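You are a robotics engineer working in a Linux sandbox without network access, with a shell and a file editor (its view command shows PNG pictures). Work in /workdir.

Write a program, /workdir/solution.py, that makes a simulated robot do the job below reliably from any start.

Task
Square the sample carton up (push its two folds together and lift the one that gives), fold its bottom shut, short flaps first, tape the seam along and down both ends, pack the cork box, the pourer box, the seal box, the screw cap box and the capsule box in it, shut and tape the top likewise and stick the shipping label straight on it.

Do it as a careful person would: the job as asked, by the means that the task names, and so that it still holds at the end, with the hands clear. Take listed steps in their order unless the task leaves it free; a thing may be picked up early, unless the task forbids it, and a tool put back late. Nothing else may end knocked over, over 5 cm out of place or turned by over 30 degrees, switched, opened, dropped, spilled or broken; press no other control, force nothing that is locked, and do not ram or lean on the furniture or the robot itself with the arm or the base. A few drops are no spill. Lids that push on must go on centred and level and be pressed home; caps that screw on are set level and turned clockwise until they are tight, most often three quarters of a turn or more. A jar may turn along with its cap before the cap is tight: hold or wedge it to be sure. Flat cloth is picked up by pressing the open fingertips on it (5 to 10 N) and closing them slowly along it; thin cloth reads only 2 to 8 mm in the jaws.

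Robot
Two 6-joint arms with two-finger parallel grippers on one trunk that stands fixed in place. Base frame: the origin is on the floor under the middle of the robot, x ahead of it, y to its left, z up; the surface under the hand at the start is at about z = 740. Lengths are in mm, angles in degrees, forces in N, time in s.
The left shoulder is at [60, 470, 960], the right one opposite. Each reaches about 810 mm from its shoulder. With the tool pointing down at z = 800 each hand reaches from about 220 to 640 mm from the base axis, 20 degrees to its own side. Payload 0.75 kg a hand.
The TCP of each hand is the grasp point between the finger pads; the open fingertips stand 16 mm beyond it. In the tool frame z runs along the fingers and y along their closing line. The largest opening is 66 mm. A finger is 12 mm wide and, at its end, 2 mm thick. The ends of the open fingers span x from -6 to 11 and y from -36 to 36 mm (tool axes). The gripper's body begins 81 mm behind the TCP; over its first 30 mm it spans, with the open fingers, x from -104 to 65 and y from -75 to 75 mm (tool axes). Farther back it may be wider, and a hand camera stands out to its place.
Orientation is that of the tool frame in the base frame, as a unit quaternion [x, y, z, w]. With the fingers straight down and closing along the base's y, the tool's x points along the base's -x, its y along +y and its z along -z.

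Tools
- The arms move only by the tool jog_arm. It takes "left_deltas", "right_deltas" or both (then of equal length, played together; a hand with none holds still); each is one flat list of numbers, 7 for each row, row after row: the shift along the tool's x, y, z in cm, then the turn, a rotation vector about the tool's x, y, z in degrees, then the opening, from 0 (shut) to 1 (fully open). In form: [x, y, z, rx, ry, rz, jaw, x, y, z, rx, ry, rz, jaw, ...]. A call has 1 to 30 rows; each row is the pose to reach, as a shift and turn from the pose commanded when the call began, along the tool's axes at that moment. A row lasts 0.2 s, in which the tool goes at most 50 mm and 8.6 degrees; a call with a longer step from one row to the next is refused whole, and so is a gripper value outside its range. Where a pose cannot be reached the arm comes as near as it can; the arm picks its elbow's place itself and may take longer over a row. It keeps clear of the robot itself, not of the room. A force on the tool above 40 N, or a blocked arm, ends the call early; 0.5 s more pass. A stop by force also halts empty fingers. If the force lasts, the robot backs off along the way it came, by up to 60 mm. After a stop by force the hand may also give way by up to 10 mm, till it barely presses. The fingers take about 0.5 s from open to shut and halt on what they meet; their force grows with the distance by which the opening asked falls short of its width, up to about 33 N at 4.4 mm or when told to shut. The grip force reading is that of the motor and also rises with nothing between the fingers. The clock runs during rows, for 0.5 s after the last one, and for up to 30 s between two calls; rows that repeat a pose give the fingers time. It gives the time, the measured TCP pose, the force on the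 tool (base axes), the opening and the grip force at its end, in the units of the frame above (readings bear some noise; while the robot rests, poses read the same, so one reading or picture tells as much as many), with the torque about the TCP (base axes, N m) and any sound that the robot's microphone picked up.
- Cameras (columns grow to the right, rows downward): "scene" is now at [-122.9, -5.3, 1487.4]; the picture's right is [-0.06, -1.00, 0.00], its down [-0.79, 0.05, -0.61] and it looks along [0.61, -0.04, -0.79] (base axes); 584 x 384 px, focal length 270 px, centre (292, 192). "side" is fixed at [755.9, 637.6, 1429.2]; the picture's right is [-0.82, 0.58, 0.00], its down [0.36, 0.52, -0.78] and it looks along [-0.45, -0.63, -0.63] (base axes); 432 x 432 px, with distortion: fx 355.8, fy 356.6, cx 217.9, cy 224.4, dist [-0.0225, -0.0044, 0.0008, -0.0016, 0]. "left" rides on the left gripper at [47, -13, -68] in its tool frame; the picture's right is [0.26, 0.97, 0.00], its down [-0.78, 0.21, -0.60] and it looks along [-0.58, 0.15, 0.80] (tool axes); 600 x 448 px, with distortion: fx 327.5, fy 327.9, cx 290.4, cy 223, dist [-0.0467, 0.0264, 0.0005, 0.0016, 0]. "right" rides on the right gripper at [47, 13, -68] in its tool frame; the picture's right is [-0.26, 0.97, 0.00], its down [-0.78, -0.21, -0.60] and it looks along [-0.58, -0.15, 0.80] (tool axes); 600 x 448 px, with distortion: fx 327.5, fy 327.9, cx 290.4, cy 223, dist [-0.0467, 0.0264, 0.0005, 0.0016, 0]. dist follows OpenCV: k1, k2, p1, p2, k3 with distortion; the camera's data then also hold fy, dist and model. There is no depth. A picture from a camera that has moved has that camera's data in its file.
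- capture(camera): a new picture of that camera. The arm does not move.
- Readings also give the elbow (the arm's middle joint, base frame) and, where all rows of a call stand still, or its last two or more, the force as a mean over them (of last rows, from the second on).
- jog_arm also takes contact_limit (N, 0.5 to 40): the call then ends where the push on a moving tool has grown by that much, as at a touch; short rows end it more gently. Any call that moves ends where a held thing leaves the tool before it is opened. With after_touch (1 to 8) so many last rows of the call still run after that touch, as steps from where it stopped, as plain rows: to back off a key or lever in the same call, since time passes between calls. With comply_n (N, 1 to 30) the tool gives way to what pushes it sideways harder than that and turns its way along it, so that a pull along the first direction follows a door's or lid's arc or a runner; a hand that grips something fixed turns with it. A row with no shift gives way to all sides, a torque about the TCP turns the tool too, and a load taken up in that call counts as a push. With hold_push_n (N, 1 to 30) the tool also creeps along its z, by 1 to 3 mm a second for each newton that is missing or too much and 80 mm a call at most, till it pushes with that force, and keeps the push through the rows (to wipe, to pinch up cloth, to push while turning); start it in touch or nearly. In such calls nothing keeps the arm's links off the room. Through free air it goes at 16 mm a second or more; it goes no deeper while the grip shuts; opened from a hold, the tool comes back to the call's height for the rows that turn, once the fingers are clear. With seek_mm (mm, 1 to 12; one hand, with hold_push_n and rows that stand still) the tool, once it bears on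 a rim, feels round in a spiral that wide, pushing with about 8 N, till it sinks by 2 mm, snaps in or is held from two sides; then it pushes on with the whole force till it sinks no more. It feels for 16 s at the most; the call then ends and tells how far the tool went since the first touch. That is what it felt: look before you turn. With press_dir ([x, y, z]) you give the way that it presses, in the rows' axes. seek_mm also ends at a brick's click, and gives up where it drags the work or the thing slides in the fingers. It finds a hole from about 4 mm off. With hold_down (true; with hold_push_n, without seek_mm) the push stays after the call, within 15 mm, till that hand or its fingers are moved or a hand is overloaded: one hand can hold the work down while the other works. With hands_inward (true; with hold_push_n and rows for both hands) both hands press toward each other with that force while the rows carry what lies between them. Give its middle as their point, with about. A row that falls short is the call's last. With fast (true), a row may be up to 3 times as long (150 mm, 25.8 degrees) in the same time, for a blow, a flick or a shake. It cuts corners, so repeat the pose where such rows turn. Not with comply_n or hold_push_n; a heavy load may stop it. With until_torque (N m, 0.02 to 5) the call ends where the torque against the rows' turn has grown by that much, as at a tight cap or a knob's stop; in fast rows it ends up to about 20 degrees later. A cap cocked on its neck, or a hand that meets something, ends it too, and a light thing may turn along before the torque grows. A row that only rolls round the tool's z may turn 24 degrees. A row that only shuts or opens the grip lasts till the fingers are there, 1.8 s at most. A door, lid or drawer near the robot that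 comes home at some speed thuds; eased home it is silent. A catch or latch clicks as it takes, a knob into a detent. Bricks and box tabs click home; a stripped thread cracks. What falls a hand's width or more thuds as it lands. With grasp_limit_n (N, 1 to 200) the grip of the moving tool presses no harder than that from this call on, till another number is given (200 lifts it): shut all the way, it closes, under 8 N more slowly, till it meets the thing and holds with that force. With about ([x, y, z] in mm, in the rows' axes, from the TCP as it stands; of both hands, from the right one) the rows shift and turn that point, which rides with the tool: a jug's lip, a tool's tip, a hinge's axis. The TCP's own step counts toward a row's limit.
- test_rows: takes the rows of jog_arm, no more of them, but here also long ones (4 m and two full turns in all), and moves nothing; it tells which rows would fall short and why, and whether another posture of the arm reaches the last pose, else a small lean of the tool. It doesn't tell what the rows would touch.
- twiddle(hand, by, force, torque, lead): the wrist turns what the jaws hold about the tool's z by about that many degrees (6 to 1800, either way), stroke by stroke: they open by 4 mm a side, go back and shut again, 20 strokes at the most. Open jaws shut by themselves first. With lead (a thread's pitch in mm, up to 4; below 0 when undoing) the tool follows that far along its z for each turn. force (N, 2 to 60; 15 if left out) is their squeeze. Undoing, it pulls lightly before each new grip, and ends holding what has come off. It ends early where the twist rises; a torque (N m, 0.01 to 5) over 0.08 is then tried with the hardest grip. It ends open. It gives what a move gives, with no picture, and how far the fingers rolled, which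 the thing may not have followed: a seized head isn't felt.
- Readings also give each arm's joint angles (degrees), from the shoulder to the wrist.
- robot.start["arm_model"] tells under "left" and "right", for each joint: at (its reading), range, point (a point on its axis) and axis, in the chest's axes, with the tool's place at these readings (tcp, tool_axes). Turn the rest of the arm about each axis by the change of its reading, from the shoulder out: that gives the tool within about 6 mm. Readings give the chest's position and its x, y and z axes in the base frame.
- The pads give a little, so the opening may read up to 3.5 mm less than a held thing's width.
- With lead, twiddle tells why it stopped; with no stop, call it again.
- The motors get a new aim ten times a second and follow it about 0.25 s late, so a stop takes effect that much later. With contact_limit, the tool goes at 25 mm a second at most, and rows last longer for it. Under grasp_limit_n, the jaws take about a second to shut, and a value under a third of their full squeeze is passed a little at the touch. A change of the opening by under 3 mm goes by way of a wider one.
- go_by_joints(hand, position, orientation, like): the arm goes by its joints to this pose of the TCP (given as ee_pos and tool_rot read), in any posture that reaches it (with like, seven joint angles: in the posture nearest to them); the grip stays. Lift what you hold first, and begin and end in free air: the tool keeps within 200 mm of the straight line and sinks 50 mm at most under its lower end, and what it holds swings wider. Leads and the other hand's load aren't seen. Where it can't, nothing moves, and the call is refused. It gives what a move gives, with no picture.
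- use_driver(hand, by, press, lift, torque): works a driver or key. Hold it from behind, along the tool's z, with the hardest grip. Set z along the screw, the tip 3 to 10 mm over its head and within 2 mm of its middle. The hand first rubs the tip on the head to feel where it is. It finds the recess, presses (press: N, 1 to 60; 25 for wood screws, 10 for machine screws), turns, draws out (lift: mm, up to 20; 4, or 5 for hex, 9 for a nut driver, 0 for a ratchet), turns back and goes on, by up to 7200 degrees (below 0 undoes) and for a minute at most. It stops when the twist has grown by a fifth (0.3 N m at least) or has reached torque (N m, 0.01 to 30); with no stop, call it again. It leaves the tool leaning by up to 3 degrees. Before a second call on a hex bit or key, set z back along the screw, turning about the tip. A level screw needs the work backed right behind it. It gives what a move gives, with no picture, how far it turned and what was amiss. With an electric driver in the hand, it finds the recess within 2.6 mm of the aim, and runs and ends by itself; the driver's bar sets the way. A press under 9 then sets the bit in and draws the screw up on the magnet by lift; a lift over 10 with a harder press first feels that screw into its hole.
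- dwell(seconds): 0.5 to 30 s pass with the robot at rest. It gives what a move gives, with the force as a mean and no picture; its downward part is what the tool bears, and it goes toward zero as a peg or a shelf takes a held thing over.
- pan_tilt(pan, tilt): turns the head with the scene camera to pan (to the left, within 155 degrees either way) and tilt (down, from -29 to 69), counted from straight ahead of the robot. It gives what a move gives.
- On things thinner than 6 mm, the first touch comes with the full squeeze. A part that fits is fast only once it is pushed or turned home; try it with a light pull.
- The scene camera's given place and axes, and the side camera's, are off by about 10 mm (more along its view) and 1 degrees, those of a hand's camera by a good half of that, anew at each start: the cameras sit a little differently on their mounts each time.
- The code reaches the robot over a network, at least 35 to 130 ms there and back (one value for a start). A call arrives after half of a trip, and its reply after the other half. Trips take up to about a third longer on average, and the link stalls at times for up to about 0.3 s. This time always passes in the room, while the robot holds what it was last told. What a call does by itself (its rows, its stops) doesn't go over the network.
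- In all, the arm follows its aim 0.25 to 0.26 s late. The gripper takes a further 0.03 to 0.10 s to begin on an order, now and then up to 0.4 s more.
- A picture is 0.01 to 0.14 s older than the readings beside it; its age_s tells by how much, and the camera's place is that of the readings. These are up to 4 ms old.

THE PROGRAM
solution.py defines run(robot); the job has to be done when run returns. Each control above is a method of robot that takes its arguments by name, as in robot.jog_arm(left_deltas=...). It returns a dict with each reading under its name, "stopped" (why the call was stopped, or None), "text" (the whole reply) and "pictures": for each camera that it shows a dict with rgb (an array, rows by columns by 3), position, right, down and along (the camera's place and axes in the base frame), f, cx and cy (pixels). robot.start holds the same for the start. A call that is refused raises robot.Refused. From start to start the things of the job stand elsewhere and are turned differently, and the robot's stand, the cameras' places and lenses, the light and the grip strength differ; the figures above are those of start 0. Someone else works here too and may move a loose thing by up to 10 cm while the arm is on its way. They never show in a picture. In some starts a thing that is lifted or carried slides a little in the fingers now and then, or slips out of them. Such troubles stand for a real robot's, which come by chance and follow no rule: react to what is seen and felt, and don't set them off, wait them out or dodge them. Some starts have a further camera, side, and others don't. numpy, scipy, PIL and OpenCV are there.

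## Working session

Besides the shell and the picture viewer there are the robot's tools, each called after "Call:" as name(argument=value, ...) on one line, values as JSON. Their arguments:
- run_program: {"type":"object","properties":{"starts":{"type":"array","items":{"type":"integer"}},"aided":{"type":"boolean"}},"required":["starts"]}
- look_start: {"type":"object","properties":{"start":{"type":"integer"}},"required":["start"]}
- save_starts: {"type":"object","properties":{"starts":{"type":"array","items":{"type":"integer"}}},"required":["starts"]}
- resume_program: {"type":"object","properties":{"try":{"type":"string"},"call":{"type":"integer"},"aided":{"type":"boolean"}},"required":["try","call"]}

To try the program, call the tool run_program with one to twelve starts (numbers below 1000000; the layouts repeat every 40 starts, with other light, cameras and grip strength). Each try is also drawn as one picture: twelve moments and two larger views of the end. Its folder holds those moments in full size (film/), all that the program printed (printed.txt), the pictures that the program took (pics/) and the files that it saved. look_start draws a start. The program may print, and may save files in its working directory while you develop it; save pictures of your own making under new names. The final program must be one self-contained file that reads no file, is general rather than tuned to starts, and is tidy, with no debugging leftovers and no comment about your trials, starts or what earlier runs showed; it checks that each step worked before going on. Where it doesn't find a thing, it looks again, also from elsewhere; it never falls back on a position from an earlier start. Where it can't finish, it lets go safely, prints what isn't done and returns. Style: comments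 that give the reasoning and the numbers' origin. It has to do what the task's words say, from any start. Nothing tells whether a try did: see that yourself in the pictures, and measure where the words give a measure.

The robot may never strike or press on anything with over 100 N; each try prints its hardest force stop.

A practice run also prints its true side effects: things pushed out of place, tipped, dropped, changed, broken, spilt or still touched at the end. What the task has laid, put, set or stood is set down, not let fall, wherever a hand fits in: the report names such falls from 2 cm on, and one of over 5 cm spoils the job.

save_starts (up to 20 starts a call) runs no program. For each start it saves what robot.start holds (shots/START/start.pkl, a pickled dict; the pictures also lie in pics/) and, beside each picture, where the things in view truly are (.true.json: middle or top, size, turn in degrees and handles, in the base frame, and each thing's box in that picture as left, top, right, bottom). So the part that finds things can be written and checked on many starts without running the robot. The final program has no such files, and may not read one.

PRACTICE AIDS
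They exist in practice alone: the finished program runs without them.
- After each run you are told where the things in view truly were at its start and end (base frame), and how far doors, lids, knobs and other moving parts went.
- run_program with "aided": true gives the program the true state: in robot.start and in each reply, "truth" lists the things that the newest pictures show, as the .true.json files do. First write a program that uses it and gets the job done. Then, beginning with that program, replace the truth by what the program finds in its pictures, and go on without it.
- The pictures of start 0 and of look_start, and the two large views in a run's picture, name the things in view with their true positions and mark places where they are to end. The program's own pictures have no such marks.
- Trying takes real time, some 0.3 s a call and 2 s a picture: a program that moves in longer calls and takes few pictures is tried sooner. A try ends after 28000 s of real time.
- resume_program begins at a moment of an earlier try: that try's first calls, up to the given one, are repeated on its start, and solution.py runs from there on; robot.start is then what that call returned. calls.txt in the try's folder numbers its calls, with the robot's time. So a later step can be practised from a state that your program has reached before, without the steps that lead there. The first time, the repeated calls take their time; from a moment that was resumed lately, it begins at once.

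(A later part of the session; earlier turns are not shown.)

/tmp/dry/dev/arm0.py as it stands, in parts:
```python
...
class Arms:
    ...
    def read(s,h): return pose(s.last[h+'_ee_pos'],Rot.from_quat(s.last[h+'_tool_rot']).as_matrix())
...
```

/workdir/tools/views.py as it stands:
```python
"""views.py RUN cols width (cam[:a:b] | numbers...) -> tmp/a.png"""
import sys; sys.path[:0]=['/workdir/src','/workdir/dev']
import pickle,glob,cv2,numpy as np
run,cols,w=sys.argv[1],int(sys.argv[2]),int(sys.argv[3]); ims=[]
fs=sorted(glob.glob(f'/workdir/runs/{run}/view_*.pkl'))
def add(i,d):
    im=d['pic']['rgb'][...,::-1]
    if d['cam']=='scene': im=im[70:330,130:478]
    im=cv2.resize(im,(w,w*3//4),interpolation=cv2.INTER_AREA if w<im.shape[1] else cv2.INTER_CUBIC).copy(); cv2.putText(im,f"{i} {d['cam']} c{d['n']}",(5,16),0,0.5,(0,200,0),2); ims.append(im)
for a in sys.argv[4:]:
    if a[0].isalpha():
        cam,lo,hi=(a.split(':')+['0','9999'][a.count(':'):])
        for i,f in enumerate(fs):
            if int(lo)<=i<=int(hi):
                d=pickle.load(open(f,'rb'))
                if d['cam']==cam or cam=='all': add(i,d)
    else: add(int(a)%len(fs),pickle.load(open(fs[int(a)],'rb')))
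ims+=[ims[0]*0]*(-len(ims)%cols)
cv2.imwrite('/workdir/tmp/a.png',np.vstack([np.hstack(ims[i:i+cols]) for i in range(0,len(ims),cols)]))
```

```bash
cd /workdir && cat src/plan.py src/carry.py
```

```text
from arms import *
from body import *

# ---- Choosing ways ----

# The wrist reaches 606 mm from the shoulder. Near that the reckoned force grows without bound and would stop the arm.
REACH = 580.0
OTHER = {"left": "right", "right": "left"}
# A high, drawn-in posture from which the hand can go anywhere.
REST = {"left": np.radians([-10, -35, 105, 0, 75, 0]), "right": np.radians([10, -35, 105, 0, 75, 0])}

def best_of(options, rate, enough=12.0):
    """The first of the options (best liked first) with enough reserve, or else the one with the most; returns the reserve and
    the option. A reserve is the least that is left of any limit, in mm or degrees; rate(option, floor) may give up at the floor."""
    top, best = -99, None
    for option in options:
        value = rate(option, top)
        if value > top:
            top, best = value, option
        if top >= enough:
            break
    return top, best

def least(value, floor, checks):
    """The least of value and what the checks give; they are costly, so it stops once that is down to the floor."""
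    for check in checks:
        if value > floor:
            value = min(value, check())
    return value

class Mover(Arms):
    """Knows what stands on the table, as blocks, and finds ways that keep clear of it."""
    def __init__(self, robot):
        super().__init__(robot)
        self.things = {}
        self.held = {h: np.zeros((0, 3)) for h in HANDS}

    def room(self, skip=(), **instead):
        things = {**self.things, **instead}
        return Blocks(FIXED + [b for name, blocks in things.items() if name not in skip for b in blocks])

    def shape(self, h, opening=None, spare=0):
        return np.vstack([hand_points(66 * self.jaw[h] if opening is None else opening, spare), self.held[h]])

    def ease(self, h, poses):
        """The reserve in joint travel and reach along these poses. Within 215 mm of the shoulder the arm folds onto itself."""
        worst, last = 99.0, None
        for T in poses:
            q, d = ik(h, T), np.linalg.norm(wrist(h, T))
            if q is None or (last is not None and np.abs(q - last).max() > 1.6):
                return -50 - abs(d - 400) / 10
            worst, last = min(worst, margin(q - self.offset[h]), (REACH - d) / 1.5, (d - 215) / 2), q
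        return worst

    def clearance(self, h, q, shape, room):
        P = apply(fk(h, q), shape)
        guard = self.guard_gap(h, fk(h, q - self.offset[h]), shape) if P[:, 0].min() < 230 else 99
        return min(room.distance(P), room.distance(link_points(h, q)) - LINK_RADIUS, guard)

    def guard_gap(self, h, sent, shape):
        return GUARDED.distance(apply(sent, shape) + RATED_SHOULDER[h] - SHOULDER[h])

    def apart(self, h, q, shape, q2=None):
        """The gap to the other arm."""
        o = OTHER[h]
        q2 = self.goal[o] if q2 is None else q2
        mine, its = apply(fk(h, q), shape), apply(fk(o, q2), self.shape(o))
        a, b = link_points(h, q), link_points(o, q2)
        return min(cdist(mine, its).min() - 4, cdist(mine, b).min() - LINK_RADIUS, cdist(a, its).min() - LINK_RADIUS, cdist(a, b).min() - 2 * LINK_RADIUS)

    def rate(self, h, poses, shape, room, floor=-99, other=None):
        """The reserve along these poses, counting 3 mm for the errors of sight and tracking. other: the other arm's posture."""
        worst = self.ease(h, poses)
        for T in poses:
            if worst < max(floor, -40):
                break
            q = ik(h, T)
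            worst = min(worst, self.clearance(h, q, shape, room) - 3)
            if other is not None:
                worst = min(worst, self.apart(h, q, shape, other) - 8)
        return worst

    def choose(self, what, options, rate, enough=12.0):
        top, option = best_of(options, rate, enough)
        self.note(what, option, top)
        if top < -2:
            raise Stuck(f"there is no way to {what}")
        return option

    def note(self, what, best, top):
        print("  plan", what, best if np.size(np.array(best, object)) < 9 else "", round(top, 1))

    def route(self, h, goal, opening, slope):
        """Postures through which the arm gets to the goal, or None. A swinging arm cuts corners, so it keeps 22 mm from things;
        near either end, as much as it has there and `slope` more for each mm. It tries the straight way, then ways that first
        back off and rise, then ones through the rest posture."""
        shape, room, start = self.shape(h, opening), self.room(), self.goal[h]
        free = lambda q: min(self.clearance(h, q, shape, room), self.apart(h, q, shape) - 5)
        ends = [(fk(h, q)[:3, 3], free(q) - 1.5) for q in (start, goal)]

        def leg(a, b):
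            # Each joint's lever to the farthest thing it moves bounds the way, which is checked every 22 mm.
            reach = np.abs(b - a) @ [600, 600, 450, 200, 250, 120]
            for q in np.linspace(a, b, int(reach / 22) + 3)[1:-1]:
                need = min([22] + [gap_ + slope * np.linalg.norm(fk(h, q)[:3, 3] - p) for p, gap_ in ends])
                if free(q) < need or margin(q - self.offset[h]) < -1:
                    return False
            return True

        def ways_out(q):
            T = fk(h, q)
            for up, back in ((0, 0), (50, 0), (30, 50), (110, 20), (80, 90), (190, 60)):
                via = ik(h, shifted(backed(T, back), up * UP))
                if via is not None and np.abs(via - q).max() < 1.2 and (up == 0 or leg(q, via)):
                    yield via
            for lift in (20, 40):
                via = q - np.radians([0, lift, 0, 0, 0, 0])
                if leg(q, via):
                    yield via

        if leg(start, goal):
            return [goal]
        outs, ins = list(ways_out(start)), list(ways_out(goal))
        for a, b in sorted(((a, b) for a in outs for b in ins), key=lambda ab: np.abs(np.diff([start, *ab, goal], axis=0)).max(1).sum()):
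            if leg(a, b):
                return [a, b, goal]
        rng = np.random.default_rng(0)
        for k in range(60):
            a, b = outs[rng.integers(len(outs))], ins[rng.integers(len(ins))]
            via = np.r_[REST[h][:3], (a + b)[3:] / 2] + np.radians(rng.normal(0, 1, 6) * [35, 15, 20, 30, 20, 30]) * (k > 0)
            if free(via) > 22 and leg(a, via) and leg(via, b):
                return [a, via, b, goal]

    def go(self, h, target, jaw=None, pace=1.0):
        """Swing through free air to a pose or a posture; the last step is split so that the arm eases in."""
        goal = target if np.ndim(target) == 1 else ik(h, target)
        if goal is None or margin(goal - self.offset[h]) < -1:
            raise Stuck(f"the {h} hand cannot reach its next place")
        if gap(self.tcp(h), self.want(h))[0] > 9:
            self.resync(h)
        self.trim[h] = np.zeros(6)
        path, opening = [self.goal[h]], 66 * max(self.jaw[h], jaw or 0)
        route = self.route(h, goal, opening, 0.15) or self.route(h, goal, opening, 0)
        if not route:
            raise Stuck(f"the {h} arm finds no free way to {fk(h, goal)[:3, 3].round()}")
        for q in route:
            n = np.ceil(max(np.degrees(np.abs(q - path[-1])).max() / 7.5, gap(fk(h, q), fk(h, path[-1]))[0] / 42) / pace)
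            path += list(np.linspace(path[-1], q, int(n) + 1)[1:])
        if len(path) > 1:
            path[-1:] = [0.75 * path[-1] + 0.25 * path[-2], path[-1]]
        stopped = self.play({h: path[1:] or path}, {} if jaw is None else {h: jaw})
        if stopped:
            raise Stuck(f"the {h} arm met something on its way: {stopped}")
from look import *
from contextlib import ExitStack, suppress

# ---- Carrying the carton between both hands ----

SIDE = {"left": -1, "right": 1}
# The left jaws are open and the right ones nearly shut. That makes three points of touch, none of which can come off.
CLASP = {"left": 1.0, "right": 0.25}
# The packed carton weighs about 6 N; two pads pressed on with 7 N each bear that by friction, and the walls do not mind.
SQUEEZE = 7.0

def middle(C):
    """The frame in the middle of the four walls, square to the end walls."""
    return C.T @ pose([0, 0, -LONG_WALL / 2], yawed(-C.skew))

def clasp(h, M, tilt, roll, out=0, high=0, skew=0):
    """Both fingertips `out` from the end wall on this hand's side, pointing down by `tilt`, so that their edge touches."""
    wall = SIDE[h] * (LENGTH / 2 * yawed(skew)[:, 0] + [CARD / 2 + out + 6.5 * abs(sind(tilt)), 0, 0])
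    return M @ tip_at(wall + high * UP, aimed(90 + 90 * SIDE[h], tilt, roll))

def poses_of(stops):
    return [stop.pose for stop in stops]

# frames, skews: the carton on its way; tilts: choices for the hands' tilt when it has turned by 0, 90 and 180 degrees;
# high: where on the walls they press; result: the Carton afterwards.
Carry = namedtuple("Carry", "frames skews tilts high result")

def shifting(C, place):
    """Lift it a little and set it down, squared, at this place."""
    to = C.placed(place.x, place.y, place.yaw)
    a, b, share = middle(C), middle(to), np.linspace(0, 1, 9)
    return Carry([a] + [shifted(blend(a, b, f), 12 * UP) for f in share] + [b], C.skew * np.r_[1, np.maximum(1 - 2 * share, 0), 0],
                 [(t, t, t) for t in (35, 42, 28, 50, 58, 15)], 0, to)

def overturning(C, to):
    """Turn it about its seam toward the robot and set it down as `to`. Its open flaps reach 163 mm from that axis, hence the
    height. The fingertips roll on the walls meanwhile, so the hands come from above at both ends."""
    frames = [middle(C)]
    for f in np.linspace(0, 1, 19):
        z = np.interp(f, [0, 0.15, 0.55, 1], [155, 180, 180, UPRIGHT - LONG_WALL / 2 + 25])
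        x, y, yaw = np.add([C.x, C.y, C.yaw], f * np.subtract([to.x, to.y, to.yaw], [C.x, C.y, C.yaw]))
        frames.append(pose([x, y, TABLE + z], yawed(yaw) @ rx(np.pi * f)))
    frames.append(shifted(frames[-1], -27 * UP))
    return Carry(frames, np.zeros(21), [(a, m, -b) for b in (38, 44, 30) for a in (25, 40, 10) for m in (0, -15, 15, -30, 30)], -12, to)

def carry_way(h, carry, roll, tilts):
    frames, n = carry.frames, len(carry.frames)
    t = np.interp(np.degrees(np.arccos(np.clip([M[2, 2] for M in frames], -1, 1))), [0, 90, 180], tilts)
    steps = [(0, 30, 0), (0, 0, 0)] + [(i, -1, SQUEEZE) for i in range(n)] + [(-1, 2, 0), (-1, 30, 0)]
    return [Stop(clasp(h, frames[i], t[i], roll, out, carry.high, carry.skews[i]), -SIDE[h] * force * frames[i][:3, 0]) for i, out, force in steps]

class Carrier(Looker):
    def lead(self, what, **kw):
        """A move that must not be stopped."""
        if self.move(**kw):
            raise Stuck(f"{what} does not give")

    def let_go(self, *hands):
        """Stop pressing, open the jaws a little and back away from whatever the hands touch."""
        for h in hands or HANDS:
            self.push[h], self.point[h] = FREE, FINGERTIP
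            self.held[h], self.load[h] = np.zeros((0, 3)), None
            self.resync(h)
            T = self.want(h)
            ways = ([shifted(backed(T, f * back), f * up * UP) for f in (0.5, 1)] for back, up in ((70, 25), (45, 50), (0, 70), (40, 0), (0, 30), (0, 0)))
            way = best_of(ways, lambda way, floor: self.ease(h, [T, *way]), min(self.ease(h, [T]) - 3, 0))[1]
            with suppress(Stuck):
                self.move(**{h: [Stop(jaw=min(1.0, self.opening(h) / 66 + 0.3)), *way]}, step=14)

    def approach(self, plan, jaws, frame, look):
        """Go to the start of the ways that plan() gives and look again, since things get moved while the arm is under way.
        Up to 12 mm the ways are shifted along with frame() and returned; beyond that they are planned anew. Where the
        thing doesn't show from there, look() has sought it from elsewhere, and the fourth time that has to do."""
        for last in (False, False, False, True):
            ways, before = plan(), frame()
            for h in ways:
                self.go(h, as_stop(ways[h][0]).pose, jaw=jaws[h])
            self.settle(*ways, tol=2)
            if last or look(self.glance(*ways)) < 12:
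                D = frame() @ inv(before)
                return {h: [w._replace(pose=D @ w.pose) if isinstance(w, Stop) else D @ w for w in way] for h, way in ways.items()}

    def follow(self, name, h, views):
        """Like spot, but where these views fail, look from elsewhere."""
        off = self.spot(name, views)
        if off is None:
            self.seek(name, h)
        return np.inf if off is None else off

    def follow_carton(self, views, *other_flaps):
        off = self.spot_carton(views, *other_flaps)
        for h in HANDS:
            if off is None:
                views = views[1:] + [self.peek(h, self.carton.at(0, 0, 0), (330, 480))]
                off = self.spot_carton([self.view("scene")] + views, *other_flaps)
        if off is None:
            raise Stuck("the carton is not standing as it should")
        return off

    def carry_options(self, h, C, carry, room):
        """The styles (roll, tilts) of a carry, and their rating: the hand's body must also clear the carton's own flaps."""
        own = Blocks([(inv(carry.frames[0]) @ T, size) for T, size in C.blocks()])
        shape, stub = hand_points(66 * CLASP[h]), hand_points(66 * CLASP[h], 45)

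        def rate(option, floor):
            gaps = [own.distance(apply(clasp(h, np.eye(4), t, option[0], 0, carry.high, C.skew), stub)) for t in option[1]]
            return min(min(gaps) + 4, self.rate(h, poses_of(carry_way(h, carry, *option)), shape, room, floor))

        return [(roll, t) for t in carry.tilts for roll in (0, 180)], rate

    def carry(self, make):
        """Clasp the standing carton by its end walls and lead it as make(carton) says."""
        def plan():
            carry, room = make(self.carton), self.room(["carton"])
            return {h: carry_way(h, carry, *self.choose("carry the carton", *self.carry_options(h, self.carton, carry, room))) for h in HANDS}

        ways = self.approach(plan, CLASP, lambda: self.carton.T, self.follow_carton)
        for part, step in ((slice(0, 3), 10), (slice(3, -3), 18), (slice(-3, -2), 8), (slice(-2, None), 10)):
            self.lead("the carton", **{h: ways[h][part] for h in HANDS}, step=step, deg=6)
            self.watch("carrying")
        self.place(make(self.carton).result)
        self.follow_carton(self.glance(*HANDS))

    def watch(self, tag):
        pass
```

```bash
cd /workdir && python tools/views.py 099_start112 3 480 44 45 46 47 48 49 50 51 52 && sed -n 125,145p runs/099_start112/calls.txt | cut -c1-200; grep -n "v4[5-9]\|v5[0-3]" runs/099_start112/log.txt | cut -c1-200 | head -30
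```

```text
125 243.5 s capture
126 244.7 s jog_arm
127 245.9 s jog_arm
128 246.0 s capture
129 246.1 s capture
130 251.8 s jog_arm
131 258.6 s jog_arm
132 259.6 s jog_arm
133 260.6 s jog_arm
134 261.5 s jog_arm
135 261.6 s capture
136 261.7 s capture
137 261.8 s capture
138 268.6 s jog_arm
139 270.4 s jog_arm
140 270.4 s capture
141 270.6 s capture
142 270.7 s capture
143 274.6 s jog_arm
144 277.5 s jog_arm
145 283.3 s jog_arm
43:129 v47 spot seal [301. 278.  90.] 93.5
44:129 v47 drag the carton (0, -35, 25, 40, 0) 3.9
45:129 v47 drag the carton (0, 0, 25, 50, 180) 13.2
46:137 v50 spot flat carton [ 512. -160. -120.] 98.6
47:142 v53 spot flat carton [ 527. -195. -151.] 88.7
48:142 v53 drag the carton (70, -35, 0, 40, 180) -72.0
49:142 v53 trouble there is no way to drag the carton None
```

View /workdir/tmp/a.png

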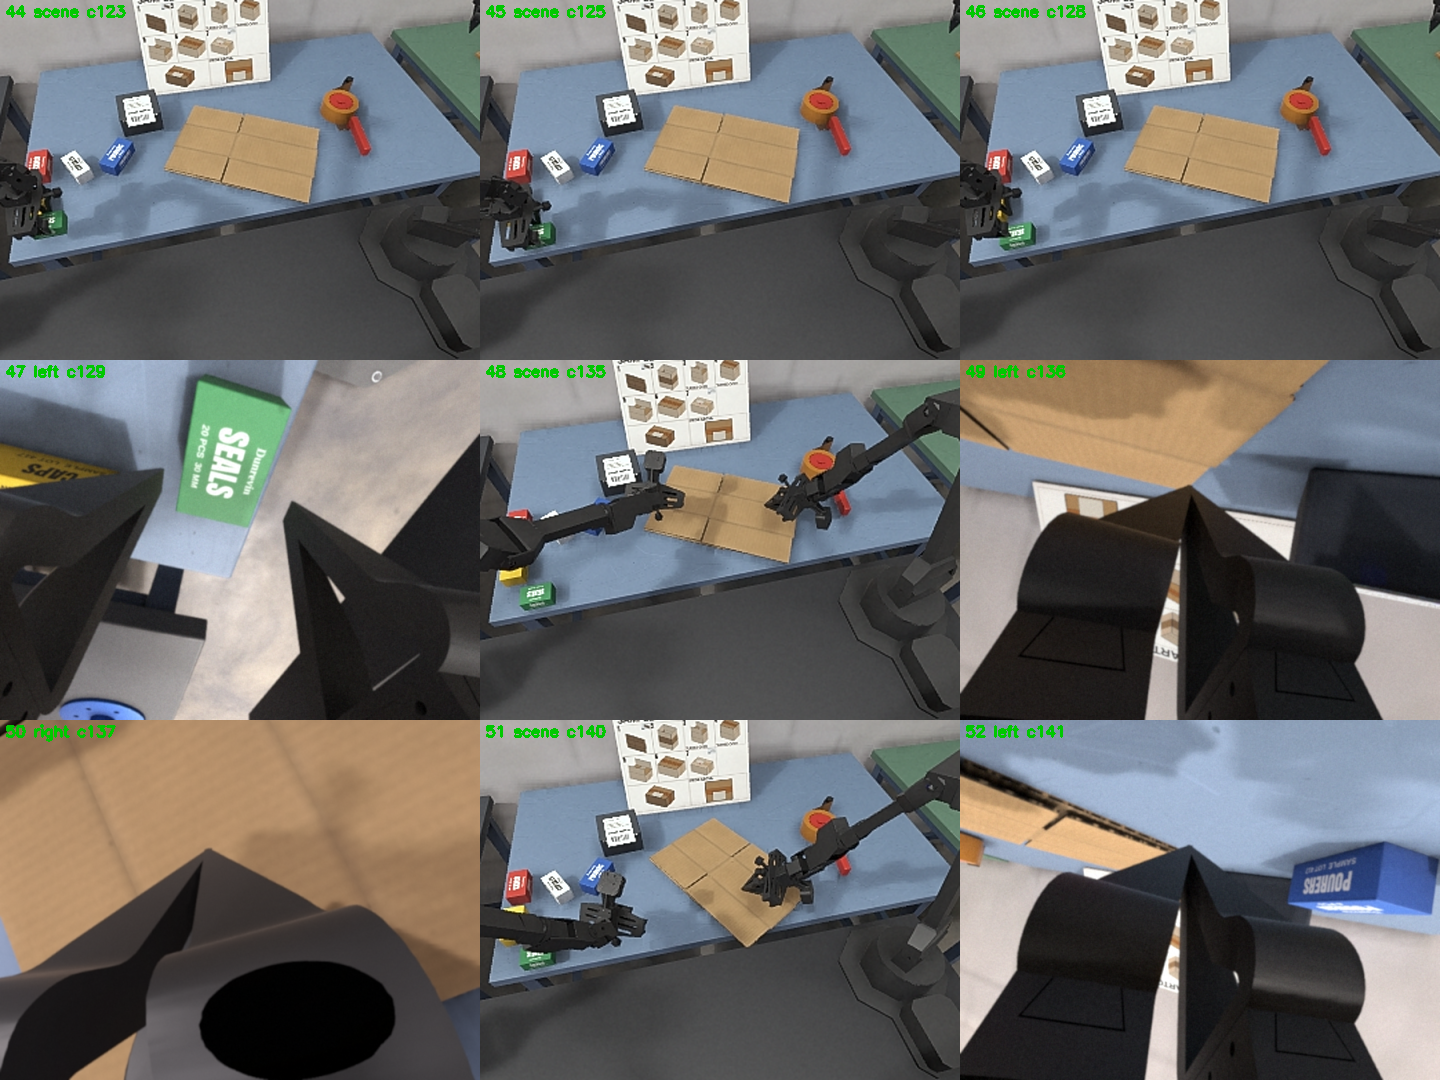

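```bash
cd /workdir && python - <<'E'
import glob,re
for f in sorted(glob.glob('runs/0[89]*/log.txt')):
    L=open(f).read().split('\n')
    tgt=None
    for i,l in enumerate(L):
        if 'square the carton' in l: tgt=re.search(r'\[(.*?)\]',l).group(1)
        if 'drag the carton (' in l and 'drag the carton (' in L[i+1]:
            sp=[re.search(r'\[(.*?)\]',x).group(1) for x in L[i+2:i+8] if 'spot flat' in x][:2]
            print(f.split('/')[1], l.split('carton')[1], L[i+1].split('carton')[1], '|', ' -> '.join(' '.join(s.split()) for s in sp), '| want', ' '.join(tgt.split()))
E
```

```text
085_start0  (0, 0, 65, 0) 16.3  (0, 25, 50, 0) 13.0 | 428. -107. -108. -> 386. -59. -100. | want 380. -60. -100.
085_start24  (0, 0, 65, 0) 17.1  (0, -25, 65, 180) 12.8 | 471. -88. -75. -> 406. -75. -78. | want 400. -80. -80.
085_start24  (0, 0, 65, 0) 16.9  (0, -25, 65, 180) 12.8 | 408. -75. -79. -> 404. -77. -81. | want 400. -80. -80.
085_start5  (0, 0, 65, 0) 19.4  (0, -25, 50, 0) 12.5 | 425. -83. -113. -> 425. -92. -102. | want 420. -100. -100.
085_start5  (0, 0, 65, 0) 20.8  (0, -25, 50, 180) 19.1 | 425. -91. -102. -> 423. -94. -101. | want 420. -100. -100.
085_start5  (0, 0, 65, 0) 20.8  (0, -25, 50, 180) 19.1 | 423. -94. -101. -> 425. -98. -101. | want 420. -100. -100.
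085_start5  (0, 0, 65, 0) 20.2  (0, -25, 50, 180) 19.1 | 426. -98. -101. -> 423. -98. -100. | want 420. -100. -100.
085_start7  (0, 0, 65, 0) 16.9  (0, -25, 65, 180) 12.5 | 388. -164. -80. -> 383. -149. -80. | want 380. -140. -80.
086_start0  (0, 0, 65, 0) 16.3  (0, 25, 50, 0) 12.4 | 426. -106. -108. -> 385. -55. -101. | want 380. -60. -100.
086_start13  (0, 0, 65, 0) 17.4  (0, -25, 50, 180) 19.0 | 411. -149. -72. -> 404. -142. -77. | want 400. -140. -80.
086_start2  (-35, 0, 65, 0) 14.6  (0, -25, 65, 180) 14.4 | 483. -140. -82. -> 480. -143. -81. | want 460. -120. -90.
086_start2  (-35, 0, 65, 0) 13.0  (0, -25, 65, 180) 14.4 | 480. -143. -81. -> 461. -129. -89. | want 460. -120. -90.
086_start24  (0, 0, 65, 0) 17.2  (0, -25, 65, 180) 12.8 | 472. -89. -75. -> 406. -79. -79. | want 400. -80. -80.
086_start24  (0, 0, 65, 0) 17.2  (0, -25, 65, 180) 12.8 | 406. -79. -79. -> 403. -79. -80. | want 400. -80. -80.
086_start5  (0, 0, 65, 0) 19.2  (0, -25, 50, 0) 12.7 | 425. -82. -113. -> 402. -71. -103. | want 400. -80. -100.
086_start7  (0, 0, 65, 0) 16.8  (0, -25, 65, 180) 12.6 | 388. -165. -80. -> 381. -148. -80. | want 380. -140. -80.
087_start41  (0, 0, 65, 0) 21.3  (0, -25, 50, 180) 16.3 | 474. -61. -86. -> 411. -55. -97. | want 400. -60. -100.
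087_start41  (0, 0, 65, 0) 21.4  (0, -25, 50, 180) 18.9 | 410. -55. -97. -> 405. -59. -100. | want 400. -60. -100.
087_start42  (0, -25, 50, 180) 12.0  (0, -25, 65, 180) 13.9 | 488. -145. -82. -> 465. -142. -88. | want 460. -140. -90.
087_start56  (0, 0, 50, 0) 12.2  (0, -25, 65, 0) 12.1 | 452. -174. -86. -> 451. -176. -84. | want 460. -180. -80.
087_start58  (-35, -25, 40, 0) 9.0  (0, -25, 80, 0) -3.4 |  | want 340. -160. -80.
087_start58  (-35, -25, 40, 0) 9.0  (0, -25, 80, 0) -3.7 |  | want 340. -160. -80.
087_start58  (-35, -25, 40, 0) 9.0  (0, -25, 80, 0) -3.7 |  | want 340. -160. -80.
087_start58  (-35, -25, 40, 0) 9.0  (0, -25, 80, 0) -3.7 |  | want 340. -160. -80.
087_start58  (-35, -25, 40, 0) 9.0  (0, -25, 80, 0) -3.7 |  | want 340. -160. -80.
087_start66  (0, 0, 65, 0) 15.4  (0, 0, 80, 0) 13.6 | 420. -143. -91. -> 384. -141. -90. | want 380. -140. -90.
087_start70  (0, 0, 65, 0) 19.2  (0, 0, 80, 0) 12.7 | 349. -165. -90. -> 339. -158. -90. | want 340. -160. -90.
090_start106  (0, 0, 0, 65, 0) 15.2  (0, 35, -25, 50, 180) 15.4 | 424. -144. -91. -> 387. -139. -90. | want 380. -140. -90.
090_start52  (0, 0, 0, 65, 0) 20.5  (0, 35, -25, 50, 180) 19.6 | 375. -160. -81. -> 373. -162. -81. | want 380. -140. -90.
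090_start52  (0, 0, 0, 65, 0) 18.9  (0, 35, -25, 50, 180) 19.6 | 373. -162. -81. -> 380. -144. -88. | want 380. -140. -90.
090_start54  (0, 0, -25, 65, 180) 17.0  (0, 35, -25, 50, 180) 14.1 | 312. -156. -71. -> 340. -110. -86. | want 340. -100. -90.
090_start55  (0, 0, -25, 50, 180) 12.2  (0, 0, 0, 80, 0) 12.7 | 391. -212. -90. -> 368. -215. -91. | want 360. -220. -90.
090_start57  (0, 0, 0, 65, 0) 21.0  (0, 35, -25, 65, 180) 13.1 | 438. -96. -89. -> 438. -59. -88. | want 440. -60. -90.
096_start106  (0, 0, 0, 65, 0) 15.0  (0, 35, -25, 50, 180) 15.4 | 424. -143. -91. -> 387. -136. -90. | want 380. -140. -90.
096_start110  (0, 0, 0, 65, 0) 19.7  (0, 0, 0, 80, 0) 12.7 | 345. -166. -90. -> 340. -162. -89. | want 340. -160. -90.
096_start61  (0, 0, 0, 65, 0) 19.8  (0, 35, -25, 65, 0) 12.0 | 474. -62. -94. -> 405. -57. -100. | want 400. -60. -100.
096_start62  (0, -35, 25, 50, 180) 10.6  (0, 0, -25, 65, 180) 12.6 | 495. -162. -85. -> 461. -100. -88. | want 460. -100. -90.
096_start62  (0, 0, 0, 65, 0) 15.3  (0, 0, -25, 65, 180) 12.7 | 447. -136. -81. -> 435. -112. -77. | want 440. -100. -80.
096_start63  (0, 0, -25, 65, 180) 19.0  (0, 0, 0, 80, 0) 12.6 | 296. -132. -82. -> 337. -84. -78. | want 340. -80. -80.
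096_start65  (0, 0, 0, 65, 0) 12.4  (0, 35, -25, 50, 180) 17.0 | 400. -166. -89. -> 381. -170. -89. | want 380. -180. -90.
096_start67  (0, 0, 0, 65, 0) 19.0  (0, 35, -25, 65, 180) 12.9 | 427. -123. -84. -> 415. -104. -88. | want 420. -100. -90.
096_start98  (0, -35, -25, 40, 0) 9.0  (70, 35, -25, 80, 0) 11.0 | 318. -261. -95. -> 350. -155. -81. | want 340. -140. -80.
096_start98  (0, 0, 0, 65, 0) 20.8  (0, 35, -25, 50, 180) 18.4 | 346. -158. -82. -> 339. -149. -79. | want 340. -140. -80.
098_start68  (0, -35, 0, 50, 0) 8.0  (0, 35, -25, 80, 180) 12.4 | 379. -254. -102. -> 344. -223. -99. | want 340. -220. -100.
098_start68  (0, -35, -25, 50, 180) 14.0  (0, 35, -25, 80, 180) 12.4 | 321. -270. -89. -> 325. -269. -90. | want 340. -220. -100.
098_start68  (0, -35, -25, 40, 0) 9.0  (0, 35, -25, 80, 180) 12.4 | 325. -269. -90. -> 323. -238. -90. | want 340. -220. -100.
098_start69  (0, 0, 0, 65, 0) 21.9  (0, 35, -25, 65, 0) 12.2 | 414. -118. -78. -> 413. -117. -78. | want 420. -100. -90.
098_start69  (0, 0, 0, 65, 0) 21.7  (0, 35, -25, 65, 0) 12.2 | 413. -117. -78. -> 418. -105. -89. | want 420. -100. -90.
098_start71  (0, -35, -25, 50, 180) 10.3  (0, 0, -25, 50, 180) 18.4 | 408. -215. -74. -> 398. -200. -79. | want 400. -200. -80.
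098_start72  (0, -35, 0, 50, 0) 5.3  (0, 35, -25, 50, 180) 17.4 | 512. -158. -119. -> 429. -152. -100. | want 420. -160. -100.
098_start74  (0, 0, 0, 65, 0) 19.4  (0, 0, -25, 50, 180) 18.6 | 401. -88. -91. -> 400. -63. -89. | want 400. -60. -90.
098_start76  (0, 0, 0, 65, 0) 19.0  (0, 0, 0, 65, 0) 15.6 | 466. -103. -69. -> 459. -86. -69. | want 460. -80. -70.
098_start77  (0, 0, -25, 65, 180) 15.0  (0, 35, -25, 65, 180) 12.7 | 350. -16. -60. -> 361. -56. -89. | want 360. -60. -90.
098_start79  (0, 0, 0, 65, 0) 20.3  (0, 35, -25, 50, 180) 19.6 | 359. -153. -81. -> 356. -140. -80. | want 360. -140. -80.
099_start102  (0, -35, 25, 50, 180) 11.3  (0, 0, -25, 50, 180) 16.9 | 494. -162. -85. -> 406. -87. -90. | want 400. -80. -90.
099_start102  (0, 0, 0, 65, 0) 21.3  (0, 0, -25, 50, 180) 18.2 | 395. -146. -79. -> 391. -146. -79. | want 400. -80. -80.
099_start102  (0, 0, 0, 65, 0) 19.8  (0, 35, -25, 65, 0) 12.4 | 391. -146. -79. -> 396. -93. -78. | want 400. -80. -80.
099_start111  (0, -35, -25, 50, 0) 10.4  (0, 35, -25, 65, 0) 12.4 | 404. -214. -74. -> 394. -88. -77. | want 400. -80. -80.
099_start112  (0, -35, 25, 40, 0) 3.9  (0, 0, 25, 50, 180) 13.2 | 512. -160. -120. -> 527. -195. -151. | want 380. -60. -100.
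099_start116  (0, 0, 0, 65, 0) 18.6  (0, 0, -25, 65, 180) 13.5 | 459. -101. -65. -> 386. -83. -79. | want 380. -80. -80.
099_start116  (0, 0, 0, 65, 0) 18.6  (0, 0, -25, 65, 180) 13.5 | 386. -83. -78. -> 380. -81. -79. | want 380. -80. -80.
099_start75  (0, -35, -25, 50, 180) 9.6  (0, 0, -25, 65, 180) 12.2 | 500. -175. -82. -> 370. -124. -91. | want 360. -120. -90.
099_start76  (0, 0, 0, 65, 0) 15.9  (0, 0, -25, 65, 180) 14.1 | 460. -102. -66. -> 386. -66. -79. | want 380. -60. -80.
099_start76  (0, 0, 0, 65, 0) 15.9  (0, 0, -25, 65, 180) 14.1 | 387. -66. -79. -> 383. -64. -80. | want 380. -60. -80.
099_start83  (0, 0, 0, 65, 0) 14.3  (0, 0, -25, 65, 0) 12.1 | 393. -185. -67. -> 379. -87. -79. | want 380. -80. -80.
099_start95  (0, -35, -25, 50, 0) 15.0  (0, 35, -25, 50, 180) 19.3 | 397. -213. -91. -> 350. -96. -78. | want 340. -80. -80.
```

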